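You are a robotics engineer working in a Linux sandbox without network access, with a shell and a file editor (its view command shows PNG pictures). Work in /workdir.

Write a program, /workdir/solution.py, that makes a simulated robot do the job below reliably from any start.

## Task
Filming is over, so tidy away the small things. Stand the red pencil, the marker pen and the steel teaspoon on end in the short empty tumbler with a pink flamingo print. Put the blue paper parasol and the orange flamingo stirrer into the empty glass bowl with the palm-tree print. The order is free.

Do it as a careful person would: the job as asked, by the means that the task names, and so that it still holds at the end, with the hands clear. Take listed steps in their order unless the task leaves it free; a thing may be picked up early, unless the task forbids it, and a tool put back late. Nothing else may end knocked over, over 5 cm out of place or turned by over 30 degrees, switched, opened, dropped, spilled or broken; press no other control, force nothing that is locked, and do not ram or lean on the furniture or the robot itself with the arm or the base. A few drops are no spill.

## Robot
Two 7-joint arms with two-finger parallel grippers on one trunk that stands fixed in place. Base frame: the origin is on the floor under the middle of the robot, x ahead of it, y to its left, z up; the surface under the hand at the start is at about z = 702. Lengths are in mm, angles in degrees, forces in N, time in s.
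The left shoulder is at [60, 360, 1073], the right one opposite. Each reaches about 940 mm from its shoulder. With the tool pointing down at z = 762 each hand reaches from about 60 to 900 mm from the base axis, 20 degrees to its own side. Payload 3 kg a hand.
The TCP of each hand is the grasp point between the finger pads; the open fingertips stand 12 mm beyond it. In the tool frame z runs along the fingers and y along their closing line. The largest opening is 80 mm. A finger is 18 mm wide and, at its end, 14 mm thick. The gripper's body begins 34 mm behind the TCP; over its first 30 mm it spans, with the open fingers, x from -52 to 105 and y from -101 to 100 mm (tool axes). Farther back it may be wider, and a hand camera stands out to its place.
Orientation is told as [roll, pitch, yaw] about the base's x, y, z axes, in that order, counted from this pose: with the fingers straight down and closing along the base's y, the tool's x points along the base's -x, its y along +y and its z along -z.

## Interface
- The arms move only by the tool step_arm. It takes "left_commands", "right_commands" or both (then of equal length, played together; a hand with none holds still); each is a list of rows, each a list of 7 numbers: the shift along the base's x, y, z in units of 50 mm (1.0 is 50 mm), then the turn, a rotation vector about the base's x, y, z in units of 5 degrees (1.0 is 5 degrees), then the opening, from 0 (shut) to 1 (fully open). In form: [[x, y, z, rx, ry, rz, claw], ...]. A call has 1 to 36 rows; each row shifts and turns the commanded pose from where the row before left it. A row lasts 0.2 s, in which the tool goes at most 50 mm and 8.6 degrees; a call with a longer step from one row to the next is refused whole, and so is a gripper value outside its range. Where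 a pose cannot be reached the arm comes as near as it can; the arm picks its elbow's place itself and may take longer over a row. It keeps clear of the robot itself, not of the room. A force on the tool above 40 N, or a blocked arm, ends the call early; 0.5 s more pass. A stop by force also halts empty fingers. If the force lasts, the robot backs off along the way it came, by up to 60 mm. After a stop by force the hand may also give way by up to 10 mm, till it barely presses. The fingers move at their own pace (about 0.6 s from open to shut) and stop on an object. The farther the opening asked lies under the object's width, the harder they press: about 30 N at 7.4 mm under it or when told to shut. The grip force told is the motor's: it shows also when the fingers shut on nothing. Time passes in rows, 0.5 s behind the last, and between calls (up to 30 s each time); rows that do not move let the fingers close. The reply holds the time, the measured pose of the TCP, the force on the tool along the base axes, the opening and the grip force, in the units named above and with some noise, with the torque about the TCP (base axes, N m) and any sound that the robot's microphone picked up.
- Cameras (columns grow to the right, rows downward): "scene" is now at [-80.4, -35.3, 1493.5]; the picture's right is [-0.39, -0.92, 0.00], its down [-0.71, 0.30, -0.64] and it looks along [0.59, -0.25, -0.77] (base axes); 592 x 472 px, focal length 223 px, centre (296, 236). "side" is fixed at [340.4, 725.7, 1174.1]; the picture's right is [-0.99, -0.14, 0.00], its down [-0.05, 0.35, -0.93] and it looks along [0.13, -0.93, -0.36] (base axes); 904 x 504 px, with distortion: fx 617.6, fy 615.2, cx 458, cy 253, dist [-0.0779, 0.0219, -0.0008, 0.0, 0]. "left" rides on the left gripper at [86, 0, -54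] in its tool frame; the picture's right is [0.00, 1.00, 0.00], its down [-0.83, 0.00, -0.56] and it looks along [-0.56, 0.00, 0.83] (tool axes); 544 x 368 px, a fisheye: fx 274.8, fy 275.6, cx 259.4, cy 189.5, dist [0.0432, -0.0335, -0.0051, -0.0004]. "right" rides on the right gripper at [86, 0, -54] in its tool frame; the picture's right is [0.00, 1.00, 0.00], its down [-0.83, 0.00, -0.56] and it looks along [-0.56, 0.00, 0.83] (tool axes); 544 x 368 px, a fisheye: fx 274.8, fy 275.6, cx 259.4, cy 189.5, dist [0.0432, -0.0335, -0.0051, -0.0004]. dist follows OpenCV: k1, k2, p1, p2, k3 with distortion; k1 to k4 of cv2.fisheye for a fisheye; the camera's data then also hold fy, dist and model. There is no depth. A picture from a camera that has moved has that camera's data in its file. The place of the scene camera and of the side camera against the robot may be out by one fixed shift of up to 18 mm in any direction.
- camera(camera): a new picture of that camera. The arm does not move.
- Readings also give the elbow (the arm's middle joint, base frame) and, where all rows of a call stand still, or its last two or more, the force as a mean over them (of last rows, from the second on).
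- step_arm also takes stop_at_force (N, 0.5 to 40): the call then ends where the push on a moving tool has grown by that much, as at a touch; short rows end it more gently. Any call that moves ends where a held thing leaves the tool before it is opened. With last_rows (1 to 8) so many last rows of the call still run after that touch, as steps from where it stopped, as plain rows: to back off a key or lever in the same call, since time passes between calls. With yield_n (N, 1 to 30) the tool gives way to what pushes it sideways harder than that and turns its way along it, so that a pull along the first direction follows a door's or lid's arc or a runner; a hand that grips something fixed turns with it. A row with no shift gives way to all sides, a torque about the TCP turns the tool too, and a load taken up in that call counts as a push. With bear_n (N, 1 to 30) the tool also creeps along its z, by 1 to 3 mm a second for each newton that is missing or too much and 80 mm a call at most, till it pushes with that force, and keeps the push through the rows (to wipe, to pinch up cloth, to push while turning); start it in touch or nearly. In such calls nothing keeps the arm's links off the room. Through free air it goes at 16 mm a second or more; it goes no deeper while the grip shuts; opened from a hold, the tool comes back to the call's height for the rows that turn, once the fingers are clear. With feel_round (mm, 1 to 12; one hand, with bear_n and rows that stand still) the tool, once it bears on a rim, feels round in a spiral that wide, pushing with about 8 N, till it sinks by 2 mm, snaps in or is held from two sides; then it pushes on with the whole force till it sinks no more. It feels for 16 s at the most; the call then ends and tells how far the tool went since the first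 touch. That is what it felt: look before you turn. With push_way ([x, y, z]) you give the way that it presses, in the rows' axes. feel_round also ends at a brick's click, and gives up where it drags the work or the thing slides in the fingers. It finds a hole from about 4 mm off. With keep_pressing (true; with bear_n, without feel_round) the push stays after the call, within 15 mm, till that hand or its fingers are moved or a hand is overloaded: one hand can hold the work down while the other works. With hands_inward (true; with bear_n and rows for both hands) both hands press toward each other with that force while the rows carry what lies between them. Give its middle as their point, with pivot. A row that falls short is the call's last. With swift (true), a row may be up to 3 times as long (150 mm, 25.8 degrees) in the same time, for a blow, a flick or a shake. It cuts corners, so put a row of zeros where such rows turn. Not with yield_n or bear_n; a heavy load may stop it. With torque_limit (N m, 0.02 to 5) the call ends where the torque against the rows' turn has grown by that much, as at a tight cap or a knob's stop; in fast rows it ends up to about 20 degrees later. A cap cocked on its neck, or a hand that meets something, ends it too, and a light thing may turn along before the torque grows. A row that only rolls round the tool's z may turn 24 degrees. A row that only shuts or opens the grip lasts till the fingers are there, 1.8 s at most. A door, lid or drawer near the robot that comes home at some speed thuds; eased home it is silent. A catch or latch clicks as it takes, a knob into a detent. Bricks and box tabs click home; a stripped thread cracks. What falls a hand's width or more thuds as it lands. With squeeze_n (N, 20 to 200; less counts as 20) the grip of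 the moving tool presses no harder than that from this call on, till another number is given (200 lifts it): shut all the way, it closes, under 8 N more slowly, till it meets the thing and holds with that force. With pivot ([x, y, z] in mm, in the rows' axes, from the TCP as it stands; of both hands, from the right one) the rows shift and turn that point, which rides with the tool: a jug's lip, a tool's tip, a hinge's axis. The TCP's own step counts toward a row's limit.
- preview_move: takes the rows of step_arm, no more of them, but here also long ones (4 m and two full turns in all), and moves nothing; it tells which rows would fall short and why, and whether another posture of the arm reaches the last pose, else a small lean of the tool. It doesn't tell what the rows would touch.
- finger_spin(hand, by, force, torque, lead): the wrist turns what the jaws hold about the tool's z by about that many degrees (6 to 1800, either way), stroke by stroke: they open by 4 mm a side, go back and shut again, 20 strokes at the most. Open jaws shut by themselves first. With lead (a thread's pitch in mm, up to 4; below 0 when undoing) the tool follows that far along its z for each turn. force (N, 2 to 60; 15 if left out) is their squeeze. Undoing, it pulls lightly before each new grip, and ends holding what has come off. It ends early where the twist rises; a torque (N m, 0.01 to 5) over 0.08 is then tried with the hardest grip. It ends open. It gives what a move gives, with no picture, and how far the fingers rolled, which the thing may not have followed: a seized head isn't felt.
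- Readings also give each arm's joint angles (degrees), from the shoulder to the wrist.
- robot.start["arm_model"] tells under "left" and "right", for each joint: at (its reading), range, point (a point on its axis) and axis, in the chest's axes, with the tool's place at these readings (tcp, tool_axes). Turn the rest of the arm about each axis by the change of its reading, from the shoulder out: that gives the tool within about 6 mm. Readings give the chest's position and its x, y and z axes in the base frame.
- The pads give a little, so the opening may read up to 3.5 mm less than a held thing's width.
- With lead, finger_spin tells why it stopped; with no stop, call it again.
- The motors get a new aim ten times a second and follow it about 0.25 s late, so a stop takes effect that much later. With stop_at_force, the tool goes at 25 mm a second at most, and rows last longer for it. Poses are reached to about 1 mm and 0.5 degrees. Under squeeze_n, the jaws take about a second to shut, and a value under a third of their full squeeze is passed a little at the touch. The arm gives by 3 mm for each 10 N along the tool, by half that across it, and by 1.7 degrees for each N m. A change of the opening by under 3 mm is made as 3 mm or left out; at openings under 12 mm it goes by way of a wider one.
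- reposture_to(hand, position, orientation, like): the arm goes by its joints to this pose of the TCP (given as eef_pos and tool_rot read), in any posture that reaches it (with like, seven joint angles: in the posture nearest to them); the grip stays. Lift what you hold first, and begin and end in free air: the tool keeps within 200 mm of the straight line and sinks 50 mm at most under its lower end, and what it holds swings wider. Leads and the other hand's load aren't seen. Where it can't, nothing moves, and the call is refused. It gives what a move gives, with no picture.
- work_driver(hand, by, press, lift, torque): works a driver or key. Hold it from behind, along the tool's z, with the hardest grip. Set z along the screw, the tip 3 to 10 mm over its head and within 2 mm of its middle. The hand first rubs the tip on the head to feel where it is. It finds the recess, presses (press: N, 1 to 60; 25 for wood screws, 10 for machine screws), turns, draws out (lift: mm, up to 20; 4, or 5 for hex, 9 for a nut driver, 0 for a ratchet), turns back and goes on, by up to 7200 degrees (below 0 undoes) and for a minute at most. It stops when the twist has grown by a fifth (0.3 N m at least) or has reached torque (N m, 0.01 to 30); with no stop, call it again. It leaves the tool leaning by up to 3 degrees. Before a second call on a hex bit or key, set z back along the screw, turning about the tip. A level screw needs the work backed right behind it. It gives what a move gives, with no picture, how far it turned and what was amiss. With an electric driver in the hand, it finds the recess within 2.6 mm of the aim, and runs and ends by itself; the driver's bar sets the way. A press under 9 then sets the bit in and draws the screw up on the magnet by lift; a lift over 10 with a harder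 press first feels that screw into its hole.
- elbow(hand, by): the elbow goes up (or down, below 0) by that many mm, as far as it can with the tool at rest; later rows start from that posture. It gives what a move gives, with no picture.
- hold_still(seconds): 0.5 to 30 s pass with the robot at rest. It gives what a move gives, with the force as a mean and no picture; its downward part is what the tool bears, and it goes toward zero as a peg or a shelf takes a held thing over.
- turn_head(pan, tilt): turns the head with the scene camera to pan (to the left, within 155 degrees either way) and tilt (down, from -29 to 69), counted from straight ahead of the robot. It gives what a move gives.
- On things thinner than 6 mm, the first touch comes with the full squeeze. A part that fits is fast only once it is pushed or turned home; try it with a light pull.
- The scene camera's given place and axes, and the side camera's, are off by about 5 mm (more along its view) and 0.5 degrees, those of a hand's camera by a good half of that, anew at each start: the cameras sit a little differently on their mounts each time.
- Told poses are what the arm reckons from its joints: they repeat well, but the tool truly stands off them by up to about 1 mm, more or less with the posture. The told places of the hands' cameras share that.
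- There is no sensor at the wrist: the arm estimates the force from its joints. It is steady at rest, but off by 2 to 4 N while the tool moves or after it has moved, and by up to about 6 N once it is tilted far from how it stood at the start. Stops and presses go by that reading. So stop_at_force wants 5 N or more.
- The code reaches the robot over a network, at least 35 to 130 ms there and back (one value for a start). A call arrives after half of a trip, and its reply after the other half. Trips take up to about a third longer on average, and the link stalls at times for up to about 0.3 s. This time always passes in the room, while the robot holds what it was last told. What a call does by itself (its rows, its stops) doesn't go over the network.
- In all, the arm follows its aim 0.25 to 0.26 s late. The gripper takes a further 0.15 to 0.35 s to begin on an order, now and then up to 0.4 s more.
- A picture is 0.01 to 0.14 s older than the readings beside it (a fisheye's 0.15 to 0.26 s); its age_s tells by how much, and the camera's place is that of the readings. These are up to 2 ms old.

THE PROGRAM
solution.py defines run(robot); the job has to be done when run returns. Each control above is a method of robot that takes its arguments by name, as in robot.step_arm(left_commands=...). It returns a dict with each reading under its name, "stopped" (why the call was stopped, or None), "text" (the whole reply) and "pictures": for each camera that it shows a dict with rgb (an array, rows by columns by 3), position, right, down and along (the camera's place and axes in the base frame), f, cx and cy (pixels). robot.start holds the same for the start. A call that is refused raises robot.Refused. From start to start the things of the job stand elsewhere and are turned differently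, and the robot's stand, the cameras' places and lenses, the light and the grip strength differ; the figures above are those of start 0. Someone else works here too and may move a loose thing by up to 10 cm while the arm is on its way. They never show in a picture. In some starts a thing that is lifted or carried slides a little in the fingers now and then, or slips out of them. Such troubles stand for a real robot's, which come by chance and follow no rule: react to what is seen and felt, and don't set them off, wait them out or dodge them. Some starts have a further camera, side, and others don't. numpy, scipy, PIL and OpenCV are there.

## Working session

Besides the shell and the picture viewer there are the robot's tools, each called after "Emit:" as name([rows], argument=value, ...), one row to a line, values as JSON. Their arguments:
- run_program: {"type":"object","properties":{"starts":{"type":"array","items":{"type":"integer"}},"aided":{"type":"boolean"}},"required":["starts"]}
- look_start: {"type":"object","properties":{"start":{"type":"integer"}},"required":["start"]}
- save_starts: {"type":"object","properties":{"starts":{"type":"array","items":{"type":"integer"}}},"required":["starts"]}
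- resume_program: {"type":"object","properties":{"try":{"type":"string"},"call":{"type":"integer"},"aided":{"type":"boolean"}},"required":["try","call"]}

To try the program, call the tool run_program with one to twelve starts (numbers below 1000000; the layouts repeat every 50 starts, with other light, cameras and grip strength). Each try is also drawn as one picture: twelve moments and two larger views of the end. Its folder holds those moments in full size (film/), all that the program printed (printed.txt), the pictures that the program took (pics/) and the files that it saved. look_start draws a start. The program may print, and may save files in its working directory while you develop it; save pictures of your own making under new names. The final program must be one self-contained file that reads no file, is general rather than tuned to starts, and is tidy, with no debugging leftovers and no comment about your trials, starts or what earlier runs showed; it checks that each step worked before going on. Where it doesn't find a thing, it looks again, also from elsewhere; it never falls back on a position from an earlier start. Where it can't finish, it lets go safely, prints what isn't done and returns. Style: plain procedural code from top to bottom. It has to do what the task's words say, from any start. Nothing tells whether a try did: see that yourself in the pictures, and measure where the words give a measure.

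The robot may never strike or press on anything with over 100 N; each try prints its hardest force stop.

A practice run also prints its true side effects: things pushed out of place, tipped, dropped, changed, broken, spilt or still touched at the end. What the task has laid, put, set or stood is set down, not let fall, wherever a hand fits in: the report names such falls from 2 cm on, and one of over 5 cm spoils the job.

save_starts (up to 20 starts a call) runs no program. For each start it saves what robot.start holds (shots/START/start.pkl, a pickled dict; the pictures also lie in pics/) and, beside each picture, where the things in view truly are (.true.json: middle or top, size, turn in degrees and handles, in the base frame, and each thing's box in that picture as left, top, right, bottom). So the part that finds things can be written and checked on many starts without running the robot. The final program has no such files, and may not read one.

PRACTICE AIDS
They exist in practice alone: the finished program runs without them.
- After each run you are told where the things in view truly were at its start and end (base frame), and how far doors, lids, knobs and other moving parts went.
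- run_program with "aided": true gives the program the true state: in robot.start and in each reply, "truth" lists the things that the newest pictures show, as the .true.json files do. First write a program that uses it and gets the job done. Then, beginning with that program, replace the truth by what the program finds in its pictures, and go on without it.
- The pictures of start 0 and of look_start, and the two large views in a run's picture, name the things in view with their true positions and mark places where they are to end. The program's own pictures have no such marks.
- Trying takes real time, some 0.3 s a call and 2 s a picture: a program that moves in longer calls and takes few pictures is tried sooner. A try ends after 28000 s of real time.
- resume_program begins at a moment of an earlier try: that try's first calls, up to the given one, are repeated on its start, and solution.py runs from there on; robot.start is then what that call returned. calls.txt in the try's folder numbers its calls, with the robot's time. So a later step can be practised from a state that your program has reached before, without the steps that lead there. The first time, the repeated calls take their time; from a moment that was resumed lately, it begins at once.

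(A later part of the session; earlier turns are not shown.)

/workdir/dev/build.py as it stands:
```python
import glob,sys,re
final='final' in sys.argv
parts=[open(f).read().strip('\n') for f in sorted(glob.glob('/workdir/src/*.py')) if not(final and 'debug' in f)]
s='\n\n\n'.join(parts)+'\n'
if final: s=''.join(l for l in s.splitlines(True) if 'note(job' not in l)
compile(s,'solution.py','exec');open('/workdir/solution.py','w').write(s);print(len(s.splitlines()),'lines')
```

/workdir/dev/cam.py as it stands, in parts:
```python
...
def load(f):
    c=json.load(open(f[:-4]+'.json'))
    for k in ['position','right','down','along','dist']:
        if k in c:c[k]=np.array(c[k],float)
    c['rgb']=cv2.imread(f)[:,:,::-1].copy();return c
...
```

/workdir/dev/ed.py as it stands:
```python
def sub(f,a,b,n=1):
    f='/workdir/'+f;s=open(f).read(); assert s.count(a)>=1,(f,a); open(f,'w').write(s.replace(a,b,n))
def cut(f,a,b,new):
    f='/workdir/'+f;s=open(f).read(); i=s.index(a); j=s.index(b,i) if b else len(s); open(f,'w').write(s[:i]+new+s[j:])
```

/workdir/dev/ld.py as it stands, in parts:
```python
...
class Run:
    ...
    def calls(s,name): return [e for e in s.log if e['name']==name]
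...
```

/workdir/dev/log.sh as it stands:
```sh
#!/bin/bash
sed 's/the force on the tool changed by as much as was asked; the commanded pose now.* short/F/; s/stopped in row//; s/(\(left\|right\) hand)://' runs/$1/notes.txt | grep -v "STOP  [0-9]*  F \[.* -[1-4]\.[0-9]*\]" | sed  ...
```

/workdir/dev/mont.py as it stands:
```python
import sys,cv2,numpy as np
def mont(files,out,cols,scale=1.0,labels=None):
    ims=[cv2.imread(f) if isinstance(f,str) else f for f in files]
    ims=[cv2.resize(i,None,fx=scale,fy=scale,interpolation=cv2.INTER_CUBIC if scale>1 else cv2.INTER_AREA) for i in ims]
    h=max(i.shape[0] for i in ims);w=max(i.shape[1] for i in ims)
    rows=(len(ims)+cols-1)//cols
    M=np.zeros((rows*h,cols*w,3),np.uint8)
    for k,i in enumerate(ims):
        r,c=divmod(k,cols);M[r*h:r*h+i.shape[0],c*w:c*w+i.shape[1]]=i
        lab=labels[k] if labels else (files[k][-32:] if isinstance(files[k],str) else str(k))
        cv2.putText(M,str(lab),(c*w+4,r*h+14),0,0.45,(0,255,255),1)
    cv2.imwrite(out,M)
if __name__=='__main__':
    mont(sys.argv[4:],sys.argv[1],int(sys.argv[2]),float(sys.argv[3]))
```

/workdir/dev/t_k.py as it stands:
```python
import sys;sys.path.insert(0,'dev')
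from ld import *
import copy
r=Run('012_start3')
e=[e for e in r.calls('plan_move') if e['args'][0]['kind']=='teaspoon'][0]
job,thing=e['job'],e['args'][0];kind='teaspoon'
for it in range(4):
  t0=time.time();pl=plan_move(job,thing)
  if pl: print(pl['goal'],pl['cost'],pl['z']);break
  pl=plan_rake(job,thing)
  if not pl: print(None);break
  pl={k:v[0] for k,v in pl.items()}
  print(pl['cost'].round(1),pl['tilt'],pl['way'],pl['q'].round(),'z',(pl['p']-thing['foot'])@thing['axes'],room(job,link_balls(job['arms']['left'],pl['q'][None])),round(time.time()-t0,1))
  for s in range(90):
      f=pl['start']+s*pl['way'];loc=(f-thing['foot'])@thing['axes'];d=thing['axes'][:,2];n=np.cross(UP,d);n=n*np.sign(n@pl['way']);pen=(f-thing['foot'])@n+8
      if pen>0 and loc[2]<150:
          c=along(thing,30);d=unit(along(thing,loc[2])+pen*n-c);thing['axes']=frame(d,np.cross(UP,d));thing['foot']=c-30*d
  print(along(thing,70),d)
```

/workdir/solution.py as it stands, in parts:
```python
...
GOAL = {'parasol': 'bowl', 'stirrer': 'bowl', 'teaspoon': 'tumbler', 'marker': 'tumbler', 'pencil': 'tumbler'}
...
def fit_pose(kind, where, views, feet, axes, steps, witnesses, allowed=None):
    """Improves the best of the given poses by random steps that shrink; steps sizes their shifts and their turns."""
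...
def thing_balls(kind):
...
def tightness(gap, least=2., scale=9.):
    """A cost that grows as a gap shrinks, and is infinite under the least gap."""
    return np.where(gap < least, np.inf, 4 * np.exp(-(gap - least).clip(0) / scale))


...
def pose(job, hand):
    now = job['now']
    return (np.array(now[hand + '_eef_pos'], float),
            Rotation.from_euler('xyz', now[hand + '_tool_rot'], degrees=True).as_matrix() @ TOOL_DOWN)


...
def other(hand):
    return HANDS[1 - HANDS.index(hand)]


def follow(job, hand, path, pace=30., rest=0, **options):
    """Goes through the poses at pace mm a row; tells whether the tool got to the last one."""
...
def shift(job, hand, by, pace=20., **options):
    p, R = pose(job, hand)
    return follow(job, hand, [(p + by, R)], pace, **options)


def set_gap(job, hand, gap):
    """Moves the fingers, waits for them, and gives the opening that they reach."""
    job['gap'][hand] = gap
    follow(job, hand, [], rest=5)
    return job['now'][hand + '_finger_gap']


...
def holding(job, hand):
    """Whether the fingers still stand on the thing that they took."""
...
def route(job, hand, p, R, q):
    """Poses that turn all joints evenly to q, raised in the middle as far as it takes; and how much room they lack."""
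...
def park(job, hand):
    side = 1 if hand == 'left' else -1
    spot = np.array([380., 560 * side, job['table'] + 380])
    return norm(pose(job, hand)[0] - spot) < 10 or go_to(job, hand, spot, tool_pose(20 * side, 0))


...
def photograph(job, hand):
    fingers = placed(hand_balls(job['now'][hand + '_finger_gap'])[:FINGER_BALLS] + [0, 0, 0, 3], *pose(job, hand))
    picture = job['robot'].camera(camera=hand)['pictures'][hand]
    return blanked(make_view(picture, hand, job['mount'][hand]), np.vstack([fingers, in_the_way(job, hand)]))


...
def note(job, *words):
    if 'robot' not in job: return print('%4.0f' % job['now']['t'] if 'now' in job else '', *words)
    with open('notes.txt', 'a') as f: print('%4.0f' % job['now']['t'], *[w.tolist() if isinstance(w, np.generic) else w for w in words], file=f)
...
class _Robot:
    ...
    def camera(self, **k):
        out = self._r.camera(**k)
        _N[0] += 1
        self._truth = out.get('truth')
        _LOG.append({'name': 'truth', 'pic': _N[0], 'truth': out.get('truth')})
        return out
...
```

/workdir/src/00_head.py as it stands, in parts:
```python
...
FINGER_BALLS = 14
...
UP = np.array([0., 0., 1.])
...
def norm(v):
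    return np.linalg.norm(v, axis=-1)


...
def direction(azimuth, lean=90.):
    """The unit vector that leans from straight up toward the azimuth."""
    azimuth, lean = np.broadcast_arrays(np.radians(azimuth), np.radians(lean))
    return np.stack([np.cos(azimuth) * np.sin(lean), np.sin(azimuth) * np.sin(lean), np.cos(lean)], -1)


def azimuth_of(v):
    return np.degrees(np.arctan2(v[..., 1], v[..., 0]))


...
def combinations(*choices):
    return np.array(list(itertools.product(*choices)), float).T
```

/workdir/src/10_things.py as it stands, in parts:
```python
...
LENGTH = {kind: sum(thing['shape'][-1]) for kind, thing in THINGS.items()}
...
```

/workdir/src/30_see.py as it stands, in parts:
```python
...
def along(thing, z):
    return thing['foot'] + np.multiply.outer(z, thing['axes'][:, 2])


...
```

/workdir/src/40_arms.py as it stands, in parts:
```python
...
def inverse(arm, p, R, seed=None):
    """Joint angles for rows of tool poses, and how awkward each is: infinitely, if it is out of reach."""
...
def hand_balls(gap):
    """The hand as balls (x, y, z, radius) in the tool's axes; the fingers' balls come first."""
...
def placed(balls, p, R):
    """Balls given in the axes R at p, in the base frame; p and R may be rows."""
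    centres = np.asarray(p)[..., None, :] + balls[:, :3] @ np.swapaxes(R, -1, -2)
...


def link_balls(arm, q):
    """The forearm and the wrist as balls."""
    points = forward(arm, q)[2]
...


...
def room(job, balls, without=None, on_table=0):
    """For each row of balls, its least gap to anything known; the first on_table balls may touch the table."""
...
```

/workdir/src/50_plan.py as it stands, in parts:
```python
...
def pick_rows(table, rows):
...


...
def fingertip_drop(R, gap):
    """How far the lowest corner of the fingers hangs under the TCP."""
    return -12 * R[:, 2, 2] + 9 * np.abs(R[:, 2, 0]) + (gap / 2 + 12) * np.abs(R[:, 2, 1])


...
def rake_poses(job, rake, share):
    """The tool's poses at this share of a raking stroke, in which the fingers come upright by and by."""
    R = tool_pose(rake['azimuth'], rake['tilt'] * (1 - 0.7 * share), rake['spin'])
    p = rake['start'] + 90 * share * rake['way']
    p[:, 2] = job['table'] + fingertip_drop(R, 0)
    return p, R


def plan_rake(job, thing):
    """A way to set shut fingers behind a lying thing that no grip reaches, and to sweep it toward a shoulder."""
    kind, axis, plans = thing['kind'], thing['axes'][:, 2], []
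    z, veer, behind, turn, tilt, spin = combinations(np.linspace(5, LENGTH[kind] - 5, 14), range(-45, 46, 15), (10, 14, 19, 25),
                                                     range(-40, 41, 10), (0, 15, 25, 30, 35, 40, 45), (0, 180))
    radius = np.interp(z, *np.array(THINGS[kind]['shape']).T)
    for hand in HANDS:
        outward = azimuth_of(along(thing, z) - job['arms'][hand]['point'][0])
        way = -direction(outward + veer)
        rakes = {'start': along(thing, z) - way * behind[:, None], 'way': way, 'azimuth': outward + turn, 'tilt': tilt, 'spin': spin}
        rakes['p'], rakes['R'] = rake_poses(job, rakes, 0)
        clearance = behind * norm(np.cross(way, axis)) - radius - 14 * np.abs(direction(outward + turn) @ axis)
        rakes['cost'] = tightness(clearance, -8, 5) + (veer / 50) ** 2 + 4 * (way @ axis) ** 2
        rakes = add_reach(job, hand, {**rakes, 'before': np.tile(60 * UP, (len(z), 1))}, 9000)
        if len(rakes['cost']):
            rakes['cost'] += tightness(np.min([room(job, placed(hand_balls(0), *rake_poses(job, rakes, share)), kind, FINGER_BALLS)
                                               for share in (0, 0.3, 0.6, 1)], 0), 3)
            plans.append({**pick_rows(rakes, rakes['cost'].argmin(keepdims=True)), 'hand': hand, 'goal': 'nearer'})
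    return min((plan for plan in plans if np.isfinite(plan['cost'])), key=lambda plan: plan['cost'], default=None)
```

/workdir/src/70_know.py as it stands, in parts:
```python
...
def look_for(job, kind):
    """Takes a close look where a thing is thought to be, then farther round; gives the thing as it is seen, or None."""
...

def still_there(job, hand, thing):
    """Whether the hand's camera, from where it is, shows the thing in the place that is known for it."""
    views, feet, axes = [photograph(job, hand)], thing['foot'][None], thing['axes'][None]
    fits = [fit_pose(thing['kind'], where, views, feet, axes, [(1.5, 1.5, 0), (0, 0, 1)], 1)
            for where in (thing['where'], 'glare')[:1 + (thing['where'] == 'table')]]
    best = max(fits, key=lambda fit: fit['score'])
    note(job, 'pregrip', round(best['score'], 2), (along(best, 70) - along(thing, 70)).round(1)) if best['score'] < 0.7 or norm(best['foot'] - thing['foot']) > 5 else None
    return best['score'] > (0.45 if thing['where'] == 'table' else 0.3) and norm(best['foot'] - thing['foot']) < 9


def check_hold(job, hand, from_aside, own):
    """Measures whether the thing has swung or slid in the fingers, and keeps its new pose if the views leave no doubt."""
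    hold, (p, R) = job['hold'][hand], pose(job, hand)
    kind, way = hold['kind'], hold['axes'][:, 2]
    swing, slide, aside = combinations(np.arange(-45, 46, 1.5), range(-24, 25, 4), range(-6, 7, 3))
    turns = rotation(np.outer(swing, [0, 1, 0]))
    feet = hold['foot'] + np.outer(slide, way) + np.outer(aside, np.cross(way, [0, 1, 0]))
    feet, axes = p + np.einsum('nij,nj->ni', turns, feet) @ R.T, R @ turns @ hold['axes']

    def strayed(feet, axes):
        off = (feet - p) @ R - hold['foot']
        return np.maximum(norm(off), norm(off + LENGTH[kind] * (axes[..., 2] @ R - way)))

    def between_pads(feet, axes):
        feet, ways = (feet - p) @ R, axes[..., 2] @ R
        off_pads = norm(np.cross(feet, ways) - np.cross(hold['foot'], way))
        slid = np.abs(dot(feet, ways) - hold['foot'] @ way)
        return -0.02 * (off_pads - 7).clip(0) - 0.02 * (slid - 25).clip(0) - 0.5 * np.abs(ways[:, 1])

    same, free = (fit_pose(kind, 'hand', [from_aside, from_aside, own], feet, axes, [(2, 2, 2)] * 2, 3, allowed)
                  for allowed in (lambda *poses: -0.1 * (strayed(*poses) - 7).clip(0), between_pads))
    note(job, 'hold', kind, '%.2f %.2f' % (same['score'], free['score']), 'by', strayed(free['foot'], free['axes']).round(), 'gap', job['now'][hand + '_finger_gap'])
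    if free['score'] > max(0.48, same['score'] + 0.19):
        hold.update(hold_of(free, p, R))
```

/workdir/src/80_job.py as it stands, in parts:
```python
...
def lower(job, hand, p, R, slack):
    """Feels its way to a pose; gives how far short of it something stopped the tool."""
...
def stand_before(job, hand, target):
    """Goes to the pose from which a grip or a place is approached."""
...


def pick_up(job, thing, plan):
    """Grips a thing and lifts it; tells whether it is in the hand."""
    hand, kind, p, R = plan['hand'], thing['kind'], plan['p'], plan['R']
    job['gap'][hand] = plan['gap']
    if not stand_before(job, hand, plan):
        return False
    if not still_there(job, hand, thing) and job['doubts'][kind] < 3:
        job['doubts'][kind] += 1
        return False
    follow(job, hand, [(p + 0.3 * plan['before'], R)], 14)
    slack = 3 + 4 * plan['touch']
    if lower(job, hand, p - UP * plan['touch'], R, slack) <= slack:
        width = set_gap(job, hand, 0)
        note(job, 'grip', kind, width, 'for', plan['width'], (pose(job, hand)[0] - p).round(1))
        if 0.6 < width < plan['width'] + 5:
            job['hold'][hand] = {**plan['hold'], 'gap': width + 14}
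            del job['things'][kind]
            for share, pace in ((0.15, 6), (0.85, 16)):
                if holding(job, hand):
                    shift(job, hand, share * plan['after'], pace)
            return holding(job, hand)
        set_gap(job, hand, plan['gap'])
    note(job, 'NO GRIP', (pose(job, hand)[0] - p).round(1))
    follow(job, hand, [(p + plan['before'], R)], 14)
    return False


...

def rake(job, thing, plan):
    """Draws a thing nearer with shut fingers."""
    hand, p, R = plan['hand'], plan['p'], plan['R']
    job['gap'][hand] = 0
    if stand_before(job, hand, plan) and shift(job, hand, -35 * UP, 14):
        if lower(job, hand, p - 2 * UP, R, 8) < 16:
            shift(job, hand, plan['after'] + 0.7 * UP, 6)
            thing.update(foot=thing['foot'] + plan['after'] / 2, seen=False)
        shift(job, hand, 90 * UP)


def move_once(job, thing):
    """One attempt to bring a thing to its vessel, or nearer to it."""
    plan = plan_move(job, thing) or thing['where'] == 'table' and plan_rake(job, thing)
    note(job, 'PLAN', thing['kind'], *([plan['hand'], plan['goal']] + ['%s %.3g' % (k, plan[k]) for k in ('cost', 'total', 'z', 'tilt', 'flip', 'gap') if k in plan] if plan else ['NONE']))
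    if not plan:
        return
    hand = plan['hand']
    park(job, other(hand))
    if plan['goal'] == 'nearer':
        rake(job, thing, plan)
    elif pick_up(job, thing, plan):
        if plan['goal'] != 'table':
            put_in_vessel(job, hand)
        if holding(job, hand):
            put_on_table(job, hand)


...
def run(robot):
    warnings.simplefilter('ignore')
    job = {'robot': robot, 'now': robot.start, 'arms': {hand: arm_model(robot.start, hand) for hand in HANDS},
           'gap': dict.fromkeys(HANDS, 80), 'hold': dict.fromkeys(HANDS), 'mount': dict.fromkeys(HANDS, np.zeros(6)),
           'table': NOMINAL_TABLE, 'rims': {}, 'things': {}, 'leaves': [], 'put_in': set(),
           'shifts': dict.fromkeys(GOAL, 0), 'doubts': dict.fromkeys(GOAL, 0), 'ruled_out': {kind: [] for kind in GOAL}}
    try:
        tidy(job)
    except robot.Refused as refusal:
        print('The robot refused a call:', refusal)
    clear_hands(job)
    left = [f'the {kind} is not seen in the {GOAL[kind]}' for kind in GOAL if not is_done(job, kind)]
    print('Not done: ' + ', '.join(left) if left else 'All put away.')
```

```bash
cd /workdir && cat > dev/t_k3.py <<'E'
import sys;sys.path.insert(0,'dev')
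from ld import *
r=Run('012_start3')
e=[e for e in r.calls('plan_move') if e['args'][0]['kind']=='teaspoon'][0]
job,thing=e['job'],e['args'][0];kind='teaspoon';axis=thing['axes'][:,2];hand='left'
z, veer, behind, turn, tilt, spin = combinations(np.linspace(90, LENGTH[kind] - 5, 5), range(-60, 46, 15), (6,10, 14, 19, 25),range(-40, 41, 10), ( 30, 35, 40, 45), (0, 180,135,45))
outward = azimuth_of(along(thing, z) - job['arms'][hand]['point'][0])
way = -direction(outward + veer)
k = {'start': along(thing, z) - way * behind[:, None], 'way': way, 'azimuth': outward + turn, 'tilt': tilt, 'spin': spin,'z':z,'veer':veer,'behind':behind,'turn':turn}
k['p'], k['R'] = rake_poses(job, k, 0)
k['cl']= behind * norm(np.cross(way, axis)) - 5 - 14 * np.abs(direction(outward + turn) @ axis);k['cost']=0*z
k['q'],aw=inverse(job['arms'][hand],k['p'],k['R']);k=pick_rows(k,np.isfinite(aw));print(len(k['z']))
k['link']=room(job,link_balls(job['arms'][hand],k['q']))
k['up']=inverse(job['arms'][hand],k['p']+60*UP,k['R'],k['q'])[1]
g=np.array([room(job, placed(hand_balls(0), *rake_poses(job, k, share)), kind, FINGER_BALLS) for share in (0, 0.3, 0.6, 1)]).T
m=np.minimum(np.minimum(g.min(1),k['link']),k['cl']+8)
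for i in np.argsort(-m)[:12]: print(*['%s %.0f'%(n,k[n][i]) for n in('z','veer','behind','turn','tilt','spin','cl','link','up')],g[i].round())
E
python3 dev/t_k3.py
```

```text
3949
z 135 veer -60 behind 6 turn -20 tilt 30 spin 45 cl -1 link 11 up 0 [ 7. 18. 16. 22.]
z 124 veer -60 behind 6 turn -10 tilt 30 spin 45 cl -3 link 6 up 0 [ 9. 18. 23. 27.]
z 135 veer 30 behind 6 turn -10 tilt 30 spin 45 cl -3 link 6 up 0 [8. 9. 9. 7.]
z 135 veer -60 behind 6 turn -10 tilt 30 spin 180 cl -3 link 5 up 1 [ 5. 18. 31. 43.]
z 135 veer -45 behind 6 turn -10 tilt 30 spin 180 cl -2 link 4 up 1 [ 4. 19. 25. 33.]
z 135 veer -30 behind 6 turn -10 tilt 30 spin 180 cl -1 link 4 up 1 [ 4. 18. 19. 21.]
z 135 veer -15 behind 6 turn -10 tilt 30 spin 180 cl -1 link 4 up 1 [ 4. 12. 15. 13.]
z 135 veer -60 behind 6 turn -30 tilt 35 spin 45 cl -3 link 8 up 0 [ 3. 13. 18. 28.]
z 135 veer -45 behind 6 turn -30 tilt 35 spin 45 cl -3 link 7 up 0 [ 3. 13.  6.  6.]
z 135 veer -60 behind 10 turn -30 tilt 35 spin 45 cl -0 link 7 up 0 [ 3. 13. 18. 27.]
z 135 veer -60 behind 10 turn -10 tilt 30 spin 180 cl 0 link 4 up 1 [ 3. 14. 28. 43.]
z 135 veer -60 behind 6 turn -10 tilt 30 spin 45 cl -3 link 8 up 0 [ 3. 18. 17. 19.]
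```

```bash
cd /workdir && python3 - <<'E'
import sys;sys.path.insert(0,'dev')
from ed import *
sub('src/50_plan.py',"""range(-45, 46, 15), (10, 14, 19, 25),
                                                     range(-40, 41, 10), (0, 15, 25, 30, 35, 40, 45), (0, 180))""","""range(-60, 61, 15), (6, 10, 16, 24),
                                                     range(-40, 41, 10), (0, 15, 25, 30, 35, 45), (0, 45, -45, 180))""")
sub('src/50_plan.py',"(veer / 50) ** 2 + 4 * (way @ axis) ** 2\n","(veer / 50) ** 2 + 4 * (way @ axis) ** 2 + (spin % 180 > 0)\n")
sub('src/50_plan.py',"(len(z), 1))}, 9000)","(len(z), 1))}, 20000)")
sub('src/50_plan.py',"np.isfinite(plan['cost'])), key=lambda plan: plan['cost'], default=None)","np.isfinite(plan['cost'][0])), key=lambda plan: plan['cost'][0], default=None)")
E
sed -i "s/pl={k:v\[0\] for k,v in pl.items()}/pl={k:v[0] for k,v in pl.items()}/" dev/t_k.py; python3 dev/t_k.py | sed 's/np.float64//g'
```

```text
12.7 30.0 [-0.21  0.98 -0.  ] [ 15.  89.   6.  33.  11.  31. -77.] z [  4.47  10.82 139.  ] [10.79] 5.8
[897.61 183.42 709.  ] [-1.    0.05  0.  ]
tumbler 2.845020128600005 100.0
```

```bash
cd /workdir && python3 - <<'E'
import sys;sys.path.insert(0,'dev')
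from ed import *
sub('src/50_plan.py',"rakes['cost'].argmin(keepdims=True)","rakes['cost'].argmin()")
sub('src/50_plan.py',"np.isfinite(plan['cost'][0])), key=lambda plan: plan['cost'][0], default=None)","np.isfinite(plan['cost'])), key=lambda plan: plan['cost'], default=None)")
sub('src/50_plan.py',"    p[:, 2] = job['table'] + fingertip_drop(R, 0)\n    return p, R","    p[..., 2] = job['table'] + fingertip_drop(R, 0) + 0.7\n    return p, R")
sub('src/50_plan.py',"-12 * R[:, 2, 2] + 9 * np.abs(R[:, 2, 0]) + (gap / 2 + 12) * np.abs(R[:, 2, 1])","-12 * R[..., 2, 2] + 9 * np.abs(R[..., 2, 0]) + (gap / 2 + 12) * np.abs(R[..., 2, 1])")
cut('src/80_job.py','def rake(','def move_once','''def rake(job, thing, plan):
    """Sweeps a thing nearer with shut fingers."""
    hand = plan['hand']
    job['gap'][hand] = 0
    if stand_before(job, hand, plan) and shift(job, hand, -40 * UP, 14):
        if lower(job, hand, plan['p'], plan['R'], 5) < 10:
            follow(job, hand, [rake_poses(job, plan, share) for share in np.linspace(0.1, 1, 10)], 5)
            thing.update(foot=thing['foot'] + 40 * plan['way'], seen=False)
        shift(job, hand, 90 * UP)


''')
E
python3 dev/build.py; cp solution.py /tmp/sol_main.py
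cat >> solution.py <<'E'


def run(robot):
    import pickle
    warnings.simplefilter('ignore')
    log = pickle.load(open('/workdir/runs/012_start3/log.pkl', 'rb'))
    e = [e for e in log if e['name'] == 'plan_move' and e['args'][0]['kind'] == 'teaspoon'][0]
    job = e['job']; job['robot'] = robot; job['now'] = robot.start; thing = job['things']['teaspoon']
    plan = plan_rake(job, thing); hand = 'left'
    job['gap'][hand] = 0
    stand_before(job, hand, plan); shift(job, hand, -40 * UP, 14)
    def tell():
        t = robot.camera(camera='left')['truth']
        print(pose(job, hand)[0].round(), job['now']['left_contact_force'], [(x['centre'], x['yaw'], x.get('tilt')) for x in t if x['name'] == 'teaspoon' or x['name'] == 'flamingo tumbler' and x['centre'][0] < 800])
    tell(); print(lower(job, hand, plan['p'], plan['R'], 5)); tell()
    for s in (.15, .3, .5, .75, 1):
        follow(job, hand, [rake_poses(job, plan, s)], 5); tell()
    shift(job, hand, 90 * UP); tell()
E
python3 - <<'E'
import pickle,base64,zlib
s=open('/workdir/solution.py').read()
log=pickle.load(open('/workdir/runs/012_start3/log.pkl','rb'))
e=[e for e in log if e['name'] == 'plan_move' and e['args'][0]['kind'] == 'teaspoon'][:1]
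s=s.replace("pickle.load(open('/workdir/runs/012_start3/log.pkl', 'rb'))","pickle.loads(%r)"%pickle.dumps(e))
open('/workdir/solution.py','w').write(s)
E
```

```text
1438 lines
```

Emit:
resume_program(try="012_start3", call=97, aided=true)

```text
start 3: the program ran to its end; ended at 322 s after 17 calls; force stops 0; side effects: none; picture: runs/013_start3/film.png
truly, at the start (base frame, mm): pencil middle [515.0, 187.0, 706.0], turned -170.0 degrees; flamingo tumbler middle [698.0, 145.0, 745.0], turned 3.0 degrees; marker pen middle [271.0, -17.0, 711.0], turned -102.0 degrees; teaspoon middle [914.0, 151.0, 709.0], turned 53.0 degrees; paper cocktail parasol middle [871.0, 19.0, 830.0], turned -85.0 degrees; medium palm-print bowl middle [525.0, -174.0, 742.0], turned -166.0 degrees; flamingo stirrer middle [888.0, 29.0, 808.0], turned -89.0 degrees; palm-print tumbler middle [470.0, -350.0, 745.0], turned -90.0 degrees; small palm-print bowl middle [310.0, -180.0, 738.0], turned -90.0 degrees; small flamingo bowl middle [330.0, -340.0, 738.0], turned -90.0 degrees; potted climbing plant middle [740.0, -470.0, 815.0], turned -90.0 degrees; small nursery pot middle [545.0, -520.0, 744.0], turned -90.0 degrees; spotted paper straw middle [892.0, 15.0, 825.0], turned -88.0 degrees; big palm-print bowl middle [850.0, -206.0, 758.0], turned -90.0 degrees
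truly, at the end (base frame, mm): pencil middle [515.0, 187.0, 706.0], turned -170.0 degrees; flamingo tumbler middle [698.0, 145.0, 745.0], turned 3.0 degrees; marker pen middle [271.0, -17.0, 711.0], turned -102.0 degrees; teaspoon middle [811.0, 156.0, 709.0], turned 64.0 degrees; paper cocktail parasol middle [519.0, -170.0, 725.0], turned 135.0 degrees; medium palm-print bowl middle [525.0, -174.0, 742.0], turned -166.0 degrees; flamingo stirrer middle [491.0, -164.0, 760.0], turned 165.0 degrees; tall flamingo glass middle [879.0, 20.0, 782.0], turned -90.0 degrees; spotted paper straw middle [892.0, 16.0, 825.0], turned -97.0 degrees; flour scoop middle [380.0, -570.0, 723.0], turned -90.0 degrees; small nursery pot middle [545.0, -520.0, 744.0], turned -90.0 degrees; big palm-print bowl middle [850.0, -206.0, 758.0], turned -90.0 degrees; wooden spoon middle [250.0, -570.0, 710.0], turned -90.0 degrees; small flamingo bowl middle [330.0, -340.0, 738.0], turned -90.0 degrees; palm-print tumbler middle [470.0, -350.0, 745.0], turned -90.0 degrees; pull-out reading board middle [950.0, -215.0, 662.0], slid to 150.0 (shut 0.0, open 150.0)
truly, parts that move: kitchen scale tare button slides from 0 (shut) to 2 (open) mm: -0 at the start, -0 to -0 on the way, -0 at the end; left table drawer slides from 0 (shut) to 300 (open) mm: 0 at the start, 0 to 0 on the way, 0 at the end; pull-out reading board slides from 0 (shut) to 150 (open) mm: 150 at the start, 150 to 150 on the way, 150 at the end
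[877.  91. 741.] [-1.0, -0.4, -1.4] [([698.0, 145.0, 745.0], 3.0, 0), ([817.0, 139.0, 709.0], 48.0, 18)]
0.9277812283121675
[877.  91. 721.] [-0.5, 0.6, 0.4] [([698.0, 145.0, 745.0], 3.0, 0), ([817.0, 139.0, 709.0], 48.0, 18)]
[875. 103. 721.] [-0.1, -0.7, 1.3] [([698.0, 145.0, 745.0], 3.0, 0), ([817.0, 139.0, 709.0], 48.0, 18)]
[872. 117. 720.] [1.3, -2.2, 0.1] [([698.0, 145.0, 745.0], 3.0, 0), ([817.0, 139.0, 709.0], 48.0, 18)]
[867. 135. 720.] [0.1, -3.9, 2.6] [([698.0, 145.0, 745.0], 3.0, 0), ([817.0, 139.0, 709.0], 48.0, 18)]
[862. 156. 718.] [1.8, -5.1, 3.1] [([698.0, 145.0, 745.0], 3.0, 0), ([816.0, 142.0, 709.0], 51.0, 18)]
[856. 179. 717.] [-0.7, -4.2, 1.6] [([698.0, 145.0, 745.0], 3.0, 0), ([811.0, 156.0, 709.0], 63.0, 18)]
[858. 179. 804.] [-0.5, -1.2, -0.9] [([698.0, 145.0, 745.0], 3.0, 0), ([811.0, 156.0, 709.0], 64.0, 18)]
```

```bash
cd /workdir && python3 - <<'E'
import sys;sys.path.insert(0,'dev')
from ed import *
sub('src/80_job.py',"    if stand_before(job, hand, plan) and shift(job, hand, -40 * UP, 14):","    if stand_before(job, hand, plan) and still_there(job, hand, thing) and shift(job, hand, -40 * UP, 14):")
sub('src/80_job.py',"""    if not stand_before(job, hand, plan):
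        return False
    if not still_there(job, hand, thing) and job['doubts'][kind] < 3:
        job['doubts'][kind] += 1
        return False
""","""    if not stand_before(job, hand, plan) or not still_there(job, hand, thing):
        return False
""")
cut('src/70_know.py','def still_there','def check_hold','''def still_there(job, hand, thing):
    """Whether the hand's camera shows the thing in its known place; one that was seen there again is not doubted twice."""
    kind, views, lying = thing['kind'], [photograph(job, hand)], thing['where'] == 'table'
    fits = [fit_pose(kind, where, views, thing['foot'][None], thing['axes'][None], [(1.5, 1.5, 0), (0, 0, 1)], 1)
            for where in (('table', 'glare') if lying else (thing['where'],))]
    best = max(fits, key=lambda fit: fit['score'])
    note(job, 'pregrip', round(best['score'], 2), (along(best, 70) - along(thing, 70)).round(1)) if best['score'] < 0.7 or norm(best['foot'] - thing['foot']) > 5 else None
    if best['score'] > (0.45 if lying else 0.3) and norm(best['foot'] - thing['foot']) < 9:
        return True
    middle = along(thing, LENGTH[kind] / 2)
    job['doubted'].append(middle)
    return np.sum(norm(np.array(job['doubted']) - middle) < 7) > 1


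''')
sub('src/80_job.py',"'doubts': dict.fromkeys(GOAL, 0),","'doubted': [],")
E
cat > dev/resume.py <<'E'
# usage: resume.py RUN NAME KIND INDEX body_file : builds solution.py that restores the logged job and runs the body
import pickle,sys,subprocess,glob
subprocess.run(['python3','/workdir/dev/build.py'])
run,name,kind,index,body=sys.argv[1:6]
log=pickle.load(open(f'/workdir/runs/{run}/log.pkl','rb'))
kd=lambda a: a['kind'] if isinstance(a,dict) else a
e=[e for e in log if e['name']==name and (kind=='-' or kd(e['args'][0])==kind)][int(index)]
t=e['job']['now']['t'];e['job'].setdefault('doubted',[])
print('call',[l for l in open(f'/workdir/runs/{run}/calls.txt') if abs(float(l.split()[1])-t)<0.5])
open('/workdir/solution.py','a').write(f'''

_tidy = tidy
def tidy(job):
    job.update({{k: v for k, v in _pickle.loads({pickle.dumps(e['job'])!r}).items() if k != 'now'}})
'''+''.join('    '+l for l in open(body)))
E
cat > /tmp/body.py <<'E'
for kind in ('teaspoon', 'teaspoon', 'teaspoon', 'pencil', 'marker'):
    thing = look_for(job, kind)
    plan = plan_rake(job, thing)
    note(job, 'RAKE', kind, plan and (plan['hand'], plan['cost'], plan['tilt'], plan['spin'], plan['way'].round(2), ((plan['p'] - thing['foot']) @ thing['axes']).round()))
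    if plan:
        park(job, other(plan['hand'])); rake(job, thing, plan)
look_for(job, 'marker')
E
python3 dev/resume.py 012_start3 plan_move teaspoon 0 /tmp/body.py
```

```text
1439 lines
call ['96 297.6 s step_arm\n', '97 297.7 s camera\n']
```

Emit:
resume_program(try="012_start3", call=97, aided=true)

```text
start 3: the program ran to its end; ended at 522 s after 55 calls; force stops 0; side effects: none; picture: runs/014_start3/film.png
truly, at the start (base frame, mm): pencil middle [515.0, 187.0, 706.0], turned -170.0 degrees; flamingo tumbler middle [698.0, 145.0, 745.0], turned 3.0 degrees; marker pen middle [271.0, -17.0, 711.0], turned -102.0 degrees; teaspoon middle [914.0, 151.0, 709.0], turned 53.0 degrees; paper cocktail parasol middle [871.0, 19.0, 830.0], turned -85.0 degrees; medium palm-print bowl middle [525.0, -174.0, 742.0], turned -166.0 degrees; flamingo stirrer middle [888.0, 29.0, 808.0], turned -89.0 degrees; palm-print tumbler middle [470.0, -350.0, 745.0], turned -90.0 degrees; small palm-print bowl middle [310.0, -180.0, 738.0], turned -90.0 degrees; small flamingo bowl middle [330.0, -340.0, 738.0], turned -90.0 degrees; potted climbing plant middle [740.0, -470.0, 815.0], turned -90.0 degrees; small nursery pot middle [545.0, -520.0, 744.0], turned -90.0 degrees; spotted paper straw middle [892.0, 15.0, 825.0], turned -88.0 degrees; big palm-print bowl middle [850.0, -206.0, 758.0], turned -90.0 degrees
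truly, at the end (base frame, mm): pencil middle [522.0, 165.0, 706.0], turned -149.0 degrees; flamingo tumbler middle [698.0, 145.0, 745.0], turned 3.0 degrees; marker pen middle [259.0, -15.0, 711.0], turned -75.0 degrees; teaspoon middle [724.0, 183.0, 709.0], turned 100.0 degrees; paper cocktail parasol middle [519.0, -170.0, 725.0], turned 135.0 degrees; medium palm-print bowl middle [525.0, -174.0, 742.0], turned -166.0 degrees; flamingo stirrer middle [491.0, -164.0, 760.0], turned 165.0 degrees; flour scoop middle [380.0, -570.0, 723.0], turned -90.0 degrees; small nursery pot middle [545.0, -520.0, 744.0], turned -90.0 degrees; wooden spoon middle [250.0, -570.0, 710.0], turned -90.0 degrees; small flamingo bowl middle [330.0, -340.0, 738.0], turned -90.0 degrees; palm-print tumbler middle [470.0, -350.0, 745.0], turned -90.0 degrees; potted tradescantia middle [316.0, -862.0, 863.0], turned -90.0 degrees; kitchen scale tare button middle [499.0, -780.0, 721.0], slid to -0.0 (shut 0.0, open 2.0)
truly, parts that move: pull-out reading board slides from 0 (shut) to 150 (open) mm: 150 at the start, 150 to 150 on the way, 150 at the end; kitchen scale tare button slides from 0 (shut) to 2 (open) mm: -0 at the start, -0 to -0 on the way, -0 at the end; left table drawer slides from 0 (shut) to 300 (open) mm: 0 at the start, 0 to 0 on the way, 0 at the end
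Not done: the teaspoon is not seen in the tumbler, the marker is not seen in the tumbler, the pencil is not seen in the tumbler
```

```bash
cd /workdir && bash dev/log.sh $(ls runs | tail -1) | sed 's/np.float64//g'
```

```text
 307 rec teaspoon tab 0.88 [914. 149. 709.] [-0.6 -0.8  0. ]
 307 RAKE teaspoon ('left', (11.916824925216805), (30.0), (45.0), array([-0.21,  0.98, -0.  ]), array([  5.,  
 318 pregrip 0.09 [ 1.5 -2.3  0. ]
 326 rec teaspoon tab 0.88 [817. 137. 709.] [-0.68 -0.74  0.  ]
 326 RAKE teaspoon ('left', (2.982612595658898), (25.0), (180.0), array([-0.74,  0.67, -0.  ]), array([24.,  8
 342 pregrip 0.47 [ 0.3 -1.3  0. ]
 360 track tumbler 0.2 [-1.3 -2.9]
 360 rec teaspoon tum 0.46 tab 0.91 [796. 143. 709.] [-0.09 -1.    0.  ]
 360 RAKE teaspoon ('left', (2.702451304639532), (0.0), (180.0), array([-0.89,  0.45, -0.  ]), array([22.,  6.
 395 rec pencil tab 0.86 [516. 187. 706.] [0.99 0.16 0.  ]
 395 RAKE pencil ('right', (1.0100487750492266), (0.0), (0.0), array([-0.09, -1.  , -0.  ]), array([23.,  9., 
 464 rec marker tab 0.96 [272. -17. 711.] [0.22 0.98 0.  ]
 464 RAKE marker ('left', (3.415320594251906), (0.0), (180.0), array([-0.77,  0.64, -0.  ]), array([-21.,   4.
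 510 rec marker tab 0.95 [261. -14. 711.] [-0.22  0.98  0.  ]
```

```bash
cd /workdir && python3 - <<'E'
import sys;sys.path.insert(0,'dev')
from ed import *
sub('src/50_plan.py',"""        rakes['cost'] = tightness(clearance, -8, 5) + (veer / 50) ** 2 + 4 * (way @ axis) ** 2 + (spin % 180 > 0)
""","""        rakes['cost'] = (tightness(clearance, -8, 5) + (veer / 50) ** 2 + 4 * (way @ axis) ** 2 + (spin % 180 > 0)
                         + 4 * np.abs(z / LENGTH[kind] - 0.5))
""")
sub('src/50_plan.py',"""            rakes['cost'] += tightness(np.min([room(job, placed(hand_balls(0), *rake_poses(job, rakes, share)), kind, FINGER_BALLS)
                                               for share in (0, 0.3, 0.6, 1)], 0), 3)
""","""            gaps = [room(job, placed(hand_balls(0), *rake_poses(job, rakes, share)), kind, FINGER_BALLS)
                    for share in (0, 0.3, 0.6, 1)]
            swept = placed(thing_balls(kind), thing['foot'] + 60 * rakes['way'], thing['axes'])
            rakes['cost'] += tightness(np.min(gaps, 0), 3) + tightness(room(job, swept, kind, 999), -99, 90)
""")
E
cat > dev/drop.py <<'E'

_DROPPED = set()
_travel = travel
def travel(job, hand, p, R, q):
    hold = job['hold'][hand]
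    if hold and hold['kind'] not in _DROPPED and norm(pose(job, hand)[0] - p) > 60:
        _DROPPED.add(hold['kind'])
        path, lack = route(job, hand, p, R, q)
        share = (pose(job, hand)[0].sum() * 7.31) % 1
        follow(job, hand, path[:max(1, int(len(path) * (0.15 + 0.7 * share)))], 28)
        job['robot'].step_arm(**{hand + '_commands': [[0] * 6 + [0.4]] * 5})
        set_gap(job, hand, 0)
        holding(job, hand)
        return False
    return _travel(job, hand, p, R, q)
E
python3 dev/build.py; cat dev/drop.py >> solution.py
```

```text
1442 lines
```

Emit:
run_program(starts=[11,12,13,15], aided=true)

```text
start 11: the program ran to its end; ended at 1366 s after 451 calls; force stops 7, the hardest at 40 N; side effects: none; picture: runs/015_start11/film.png
truly, at the start (base frame, mm): pencil middle [586.0, 199.0, 706.0], turned 77.0 degrees; flamingo tumbler middle [775.0, 217.0, 745.0], turned -86.0 degrees; marker pen middle [533.0, -48.0, 711.0], turned 155.0 degrees; teaspoon middle [691.0, -12.0, 709.0], turned -100.0 degrees; paper cocktail parasol middle [871.0, 20.0, 830.0], turned -85.0 degrees; medium palm-print bowl middle [625.0, -275.0, 742.0], turned -85.0 degrees; flamingo stirrer middle [888.0, 29.0, 808.0], turned -89.0 degrees; palm-print tumbler middle [470.0, -350.0, 745.0], turned -90.0 degrees; big palm-print bowl middle [850.0, -205.0, 758.0], turned -90.0 degrees; potted climbing plant middle [740.0, -470.0, 815.0], turned -90.0 degrees; spotted paper straw middle [892.0, 15.0, 825.0], turned -88.0 degrees; small palm-print bowl middle [310.0, -180.0, 738.0], turned -90.0 degrees; small flamingo bowl middle [330.0, -340.0, 738.0], turned -90.0 degrees; small nursery pot middle [545.0, -520.0, 744.0],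 turned -90.0 degrees; tall flamingo glass middle [879.0, 21.0, 782.0], turned -90.0 degrees
truly, at the end (base frame, mm): pencil middle [702.0, 206.0, 786.0], turned 177.0 degrees; flamingo tumbler middle [726.0, 191.0, 745.0], turned -86.0 degrees; marker pen middle [705.0, 187.0, 775.0], turned -126.0 degrees; teaspoon middle [742.0, 193.0, 768.0], turned -152.0 degrees; paper cocktail parasol middle [964.0, 105.0, 745.0], turned 109.0 degrees; medium palm-print bowl middle [609.0, -280.0, 742.0], turned -71.0 degrees; flamingo stirrer middle [509.0, -379.0, 744.0], turned -131.0 degrees; palm-print tumbler middle [470.0, -350.0, 745.0], turned -90.0 degrees; small nursery pot middle [545.0, -520.0, 744.0], turned -90.0 degrees; potted climbing plant middle [740.0, -470.0, 815.0], turned -90.0 degrees; small flamingo bowl middle [330.0, -340.0, 738.0], turned -90.0 degrees; flour scoop middle [380.0, -570.0, 723.0], turned -90.0 degrees; small palm-print bowl middle [310.0, -180.0, 738.0], turned -90.0 degrees; wooden spoon middle [250.0, -570.0, 710.0], turned -90.0 degrees; kitchen scale middle [585.0, -725.0, 711.0], turned -90.0 degrees
truly, parts that move: kitchen scale tare button slides from 0 (shut) to 2 (open) mm: -0 at the start, -0 to -0 on the way, -0 at the end; left table drawer slides from 0 (shut) to 300 (open) mm: 0 at the start, 0 to 0 on the way, 0 at the end; pull-out reading board slides from 0 (shut) to 150 (open) mm: 150 at the start, 150 to 150 on the way, 150 at the end
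Not done: the parasol is not seen in the bowl, the stirrer is not seen in the bowl

start 12: the program ran to its end; ended at 889 s after 286 calls; force stops 1, the hardest at 40 N; side effects: pencil was dropped, not set down; stirrer was dropped, not set down; picture: runs/015_start12/film.png
truly, at the start (base frame, mm): pencil middle [437.0, 277.0, 706.0], turned 170.0 degrees; flamingo tumbler middle [518.0, 130.0, 745.0], turned -55.0 degrees; marker pen middle [392.0, 89.0, 711.0], turned -131.0 degrees; teaspoon middle [686.0, 144.0, 709.0], turned 149.0 degrees; paper cocktail parasol middle [871.0, 69.0, 830.0], turned -85.0 degrees; medium palm-print bowl middle [554.0, -111.0, 742.0], turned 9.0 degrees; flamingo stirrer middle [888.0, 79.0, 808.0], turned -89.0 degrees; palm-print tumbler middle [470.0, -300.0, 745.0], turned -90.0 degrees; small palm-print bowl middle [310.0, -130.0, 738.0], turned -90.0 degrees; small flamingo bowl middle [330.0, -290.0, 738.0], turned -90.0 degrees; potted climbing plant middle [740.0, -420.0, 815.0], turned -90.0 degrees; big palm-print bowl middle [850.0, -156.0, 758.0], turned -90.0 degrees; small nursery pot middle [545.0, -470.0, 744.0], turned -90.0 degrees; left table drawer middle [405.0, -43.0, 597.0], slid to 0.0 (shut 0.0, open 300.0); spotted paper straw middle [892.0, 65.0, 825.0], turned -88.0 degrees
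truly, at the end (base frame, mm): pencil middle [501.0, 119.0, 793.0], turned 148.0 degrees; flamingo tumbler middle [516.0, 127.0, 745.0], turned -53.0 degrees; marker pen middle [496.0, 132.0, 774.0], turned -150.0 degrees; teaspoon middle [502.0, 120.0, 768.0], turned 13.0 degrees; paper cocktail parasol middle [517.0, -158.0, 725.0], turned -40.0 degrees; medium palm-print bowl middle [521.0, -158.0, 742.0], turned 7.0 degrees; flamingo stirrer middle [567.0, -145.0, 762.0], turned -103.0 degrees; flour scoop middle [380.0, -520.0, 723.0], turned -90.0 degrees; small nursery pot middle [545.0, -470.0, 744.0], turned -90.0 degrees; wooden spoon middle [250.0, -520.0, 710.0], turned -90.0 degrees; potted tradescantia middle [316.0, -812.0, 863.0], turned -90.0 degrees; kitchen scale tare button middle [499.0, -730.0, 721.0], slid to -0.0 (shut 0.0, open 2.0); kitchen scale middle [585.0, -675.0, 711.0], turned -90.0 degrees; palm-print tumbler middle [470.0, -300.0, 745.0], turned -90.0 degrees; small flamingo bowl middle [330.0, -290.0, 738.0], turned -90.0 degrees
truly, parts that move: left table drawer slides from 0 (shut) to 300 (open) mm: 0 at the start, 0 to 0 on the way, 0 at the end; kitchen scale tare button slides from 0 (shut) to 2 (open) mm: -0 at the start, -0 to -0 on the way, -0 at the end; pull-out reading board slides from 0 (shut) to 150 (open) mm: 150 at the start, 150 to 150 on the way, 150 at the end
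All put away.

start 13: the program ran to its end; ended at 1416 s after 432 calls; force stops 0; side effects: none; picture: runs/015_start13/film.png
truly, at the start (base frame, mm): pencil middle [494.0, 148.0, 706.0], turned -64.0 degrees; flamingo tumbler middle [535.0, -18.0, 745.0], turned -121.0 degrees; marker pen middle [319.0, 41.0, 711.0], turned -174.0 degrees; teaspoon middle [683.0, 155.0, 709.0], turned 127.0 degrees; paper cocktail parasol middle [871.0, -31.0, 830.0], turned -85.0 degrees; medium palm-print bowl middle [548.0, -206.0, 742.0], turned -99.0 degrees; flamingo stirrer middle [888.0, -21.0, 808.0], turned -89.0 degrees; palm-print tumbler middle [470.0, -400.0, 745.0], turned -90.0 degrees; small palm-print bowl middle [310.0, -230.0, 738.0], turned -90.0 degrees
truly, at the end (base frame, mm): pencil middle [558.0, -3.0, 784.0], turned -116.0 degrees; flamingo tumbler middle [535.0, -18.0, 745.0], turned -121.0 degrees; marker pen middle [516.0, -16.0, 776.0], turned 42.0 degrees; teaspoon middle [523.0, -29.0, 769.0], turned 31.0 degrees; paper cocktail parasol middle [801.0, -178.0, 722.0], turned 96.0 degrees; medium palm-print bowl middle [548.0, -206.0, 742.0], turned -99.0 degrees; flamingo stirrer middle [680.0, -214.0, 755.0], turned 161.0 degrees; flour scoop middle [380.0, -620.0, 723.0], turned -90.0 degrees; small nursery pot middle [545.0, -570.0, 744.0], turned -90.0 degrees; small flamingo bowl middle [330.0, -390.0, 738.0], turned -90.0 degrees; palm-print tumbler middle [470.0, -400.0, 745.0], turned -90.0 degrees; wooden spoon middle [250.0, -620.0, 710.0], turned -90.0 degrees; potted climbing plant middle [740.0, -520.0, 815.0], turned -90.0 degrees
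truly, parts that move: left table drawer slides from 0 (shut) to 300 (open) mm: 0 at the start, 0 to 0 on the way, 0 at the end; pull-out reading board slides from 0 (shut) to 150 (open) mm: 150 at the start, 150 to 150 on the way, 150 at the end
Not done: the parasol is not seen in the bowl, the stirrer is not seen in the bowl

start 15: the program ran to its end; ended at 845 s after 290 calls; force stops 0; side effects: pencil on the floor; picture: runs/015_start15/film.png
truly, at the start (base frame, mm): pencil middle [591.0, 170.0, 706.0], turned 85.0 degrees; flamingo tumbler middle [786.0, 110.0, 745.0], turned -8.0 degrees; marker pen middle [381.0, 133.0, 711.0], turned -159.0 degrees; teaspoon middle [573.0, -84.0, 709.0], turned 26.0 degrees; paper cocktail parasol middle [871.0, -31.0, 830.0], turned -85.0 degrees; medium palm-print bowl middle [626.0, -241.0, 742.0], turned -83.0 degrees; flamingo stirrer middle [888.0, -21.0, 808.0], turned -89.0 degrees; potted climbing plant middle [740.0, -520.0, 815.0], turned -90.0 degrees; palm-print tumbler middle [470.0, -400.0, 745.0], turned -90.0 degrees; big palm-print bowl middle [850.0, -256.0, 758.0], turned -90.0 degrees; small nursery pot middle [545.0, -570.0, 744.0], turned -90.0 degrees
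truly, at the end (base frame, mm): pencil middle [660.0, 371.0, 4.0], turned -92.0 degrees; flamingo tumbler middle [786.0, 110.0, 745.0], turned -8.0 degrees; marker pen middle [799.0, 96.0, 776.0], turned 85.0 degrees; teaspoon middle [783.0, 93.0, 769.0], turned 104.0 degrees; paper cocktail parasol middle [612.0, -247.0, 726.0], turned -167.0 degrees; medium palm-print bowl middle [626.0, -241.0, 742.0], turned -83.0 degrees; flamingo stirrer middle [602.0, -192.0, 765.0], turned 49.0 degrees; flour scoop middle [380.0, -620.0, 723.0], turned -90.0 degrees; small nursery pot middle [545.0, -570.0, 744.0], turned -90.0 degrees; small flamingo bowl middle [330.0, -390.0, 738.0], turned -90.0 degrees; palm-print tumbler middle [470.0, -400.0, 745.0], turned -90.0 degrees; wooden spoon middle [250.0, -620.0, 710.0], turned -90.0 degrees; potted climbing plant middle [740.0, -520.0, 815.0], turned -90.0 degrees
truly, parts that move: left table drawer slides from 0 (shut) to 300 (open) mm: 0 at the start, 0 to 0 on the way, 0 at the end; pull-out reading board slides from 0 (shut) to 150 (open) mm: 150 at the start, 150 to 150 on the way, 150 at the end
Not done: the pencil is not seen in the tumbler
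```

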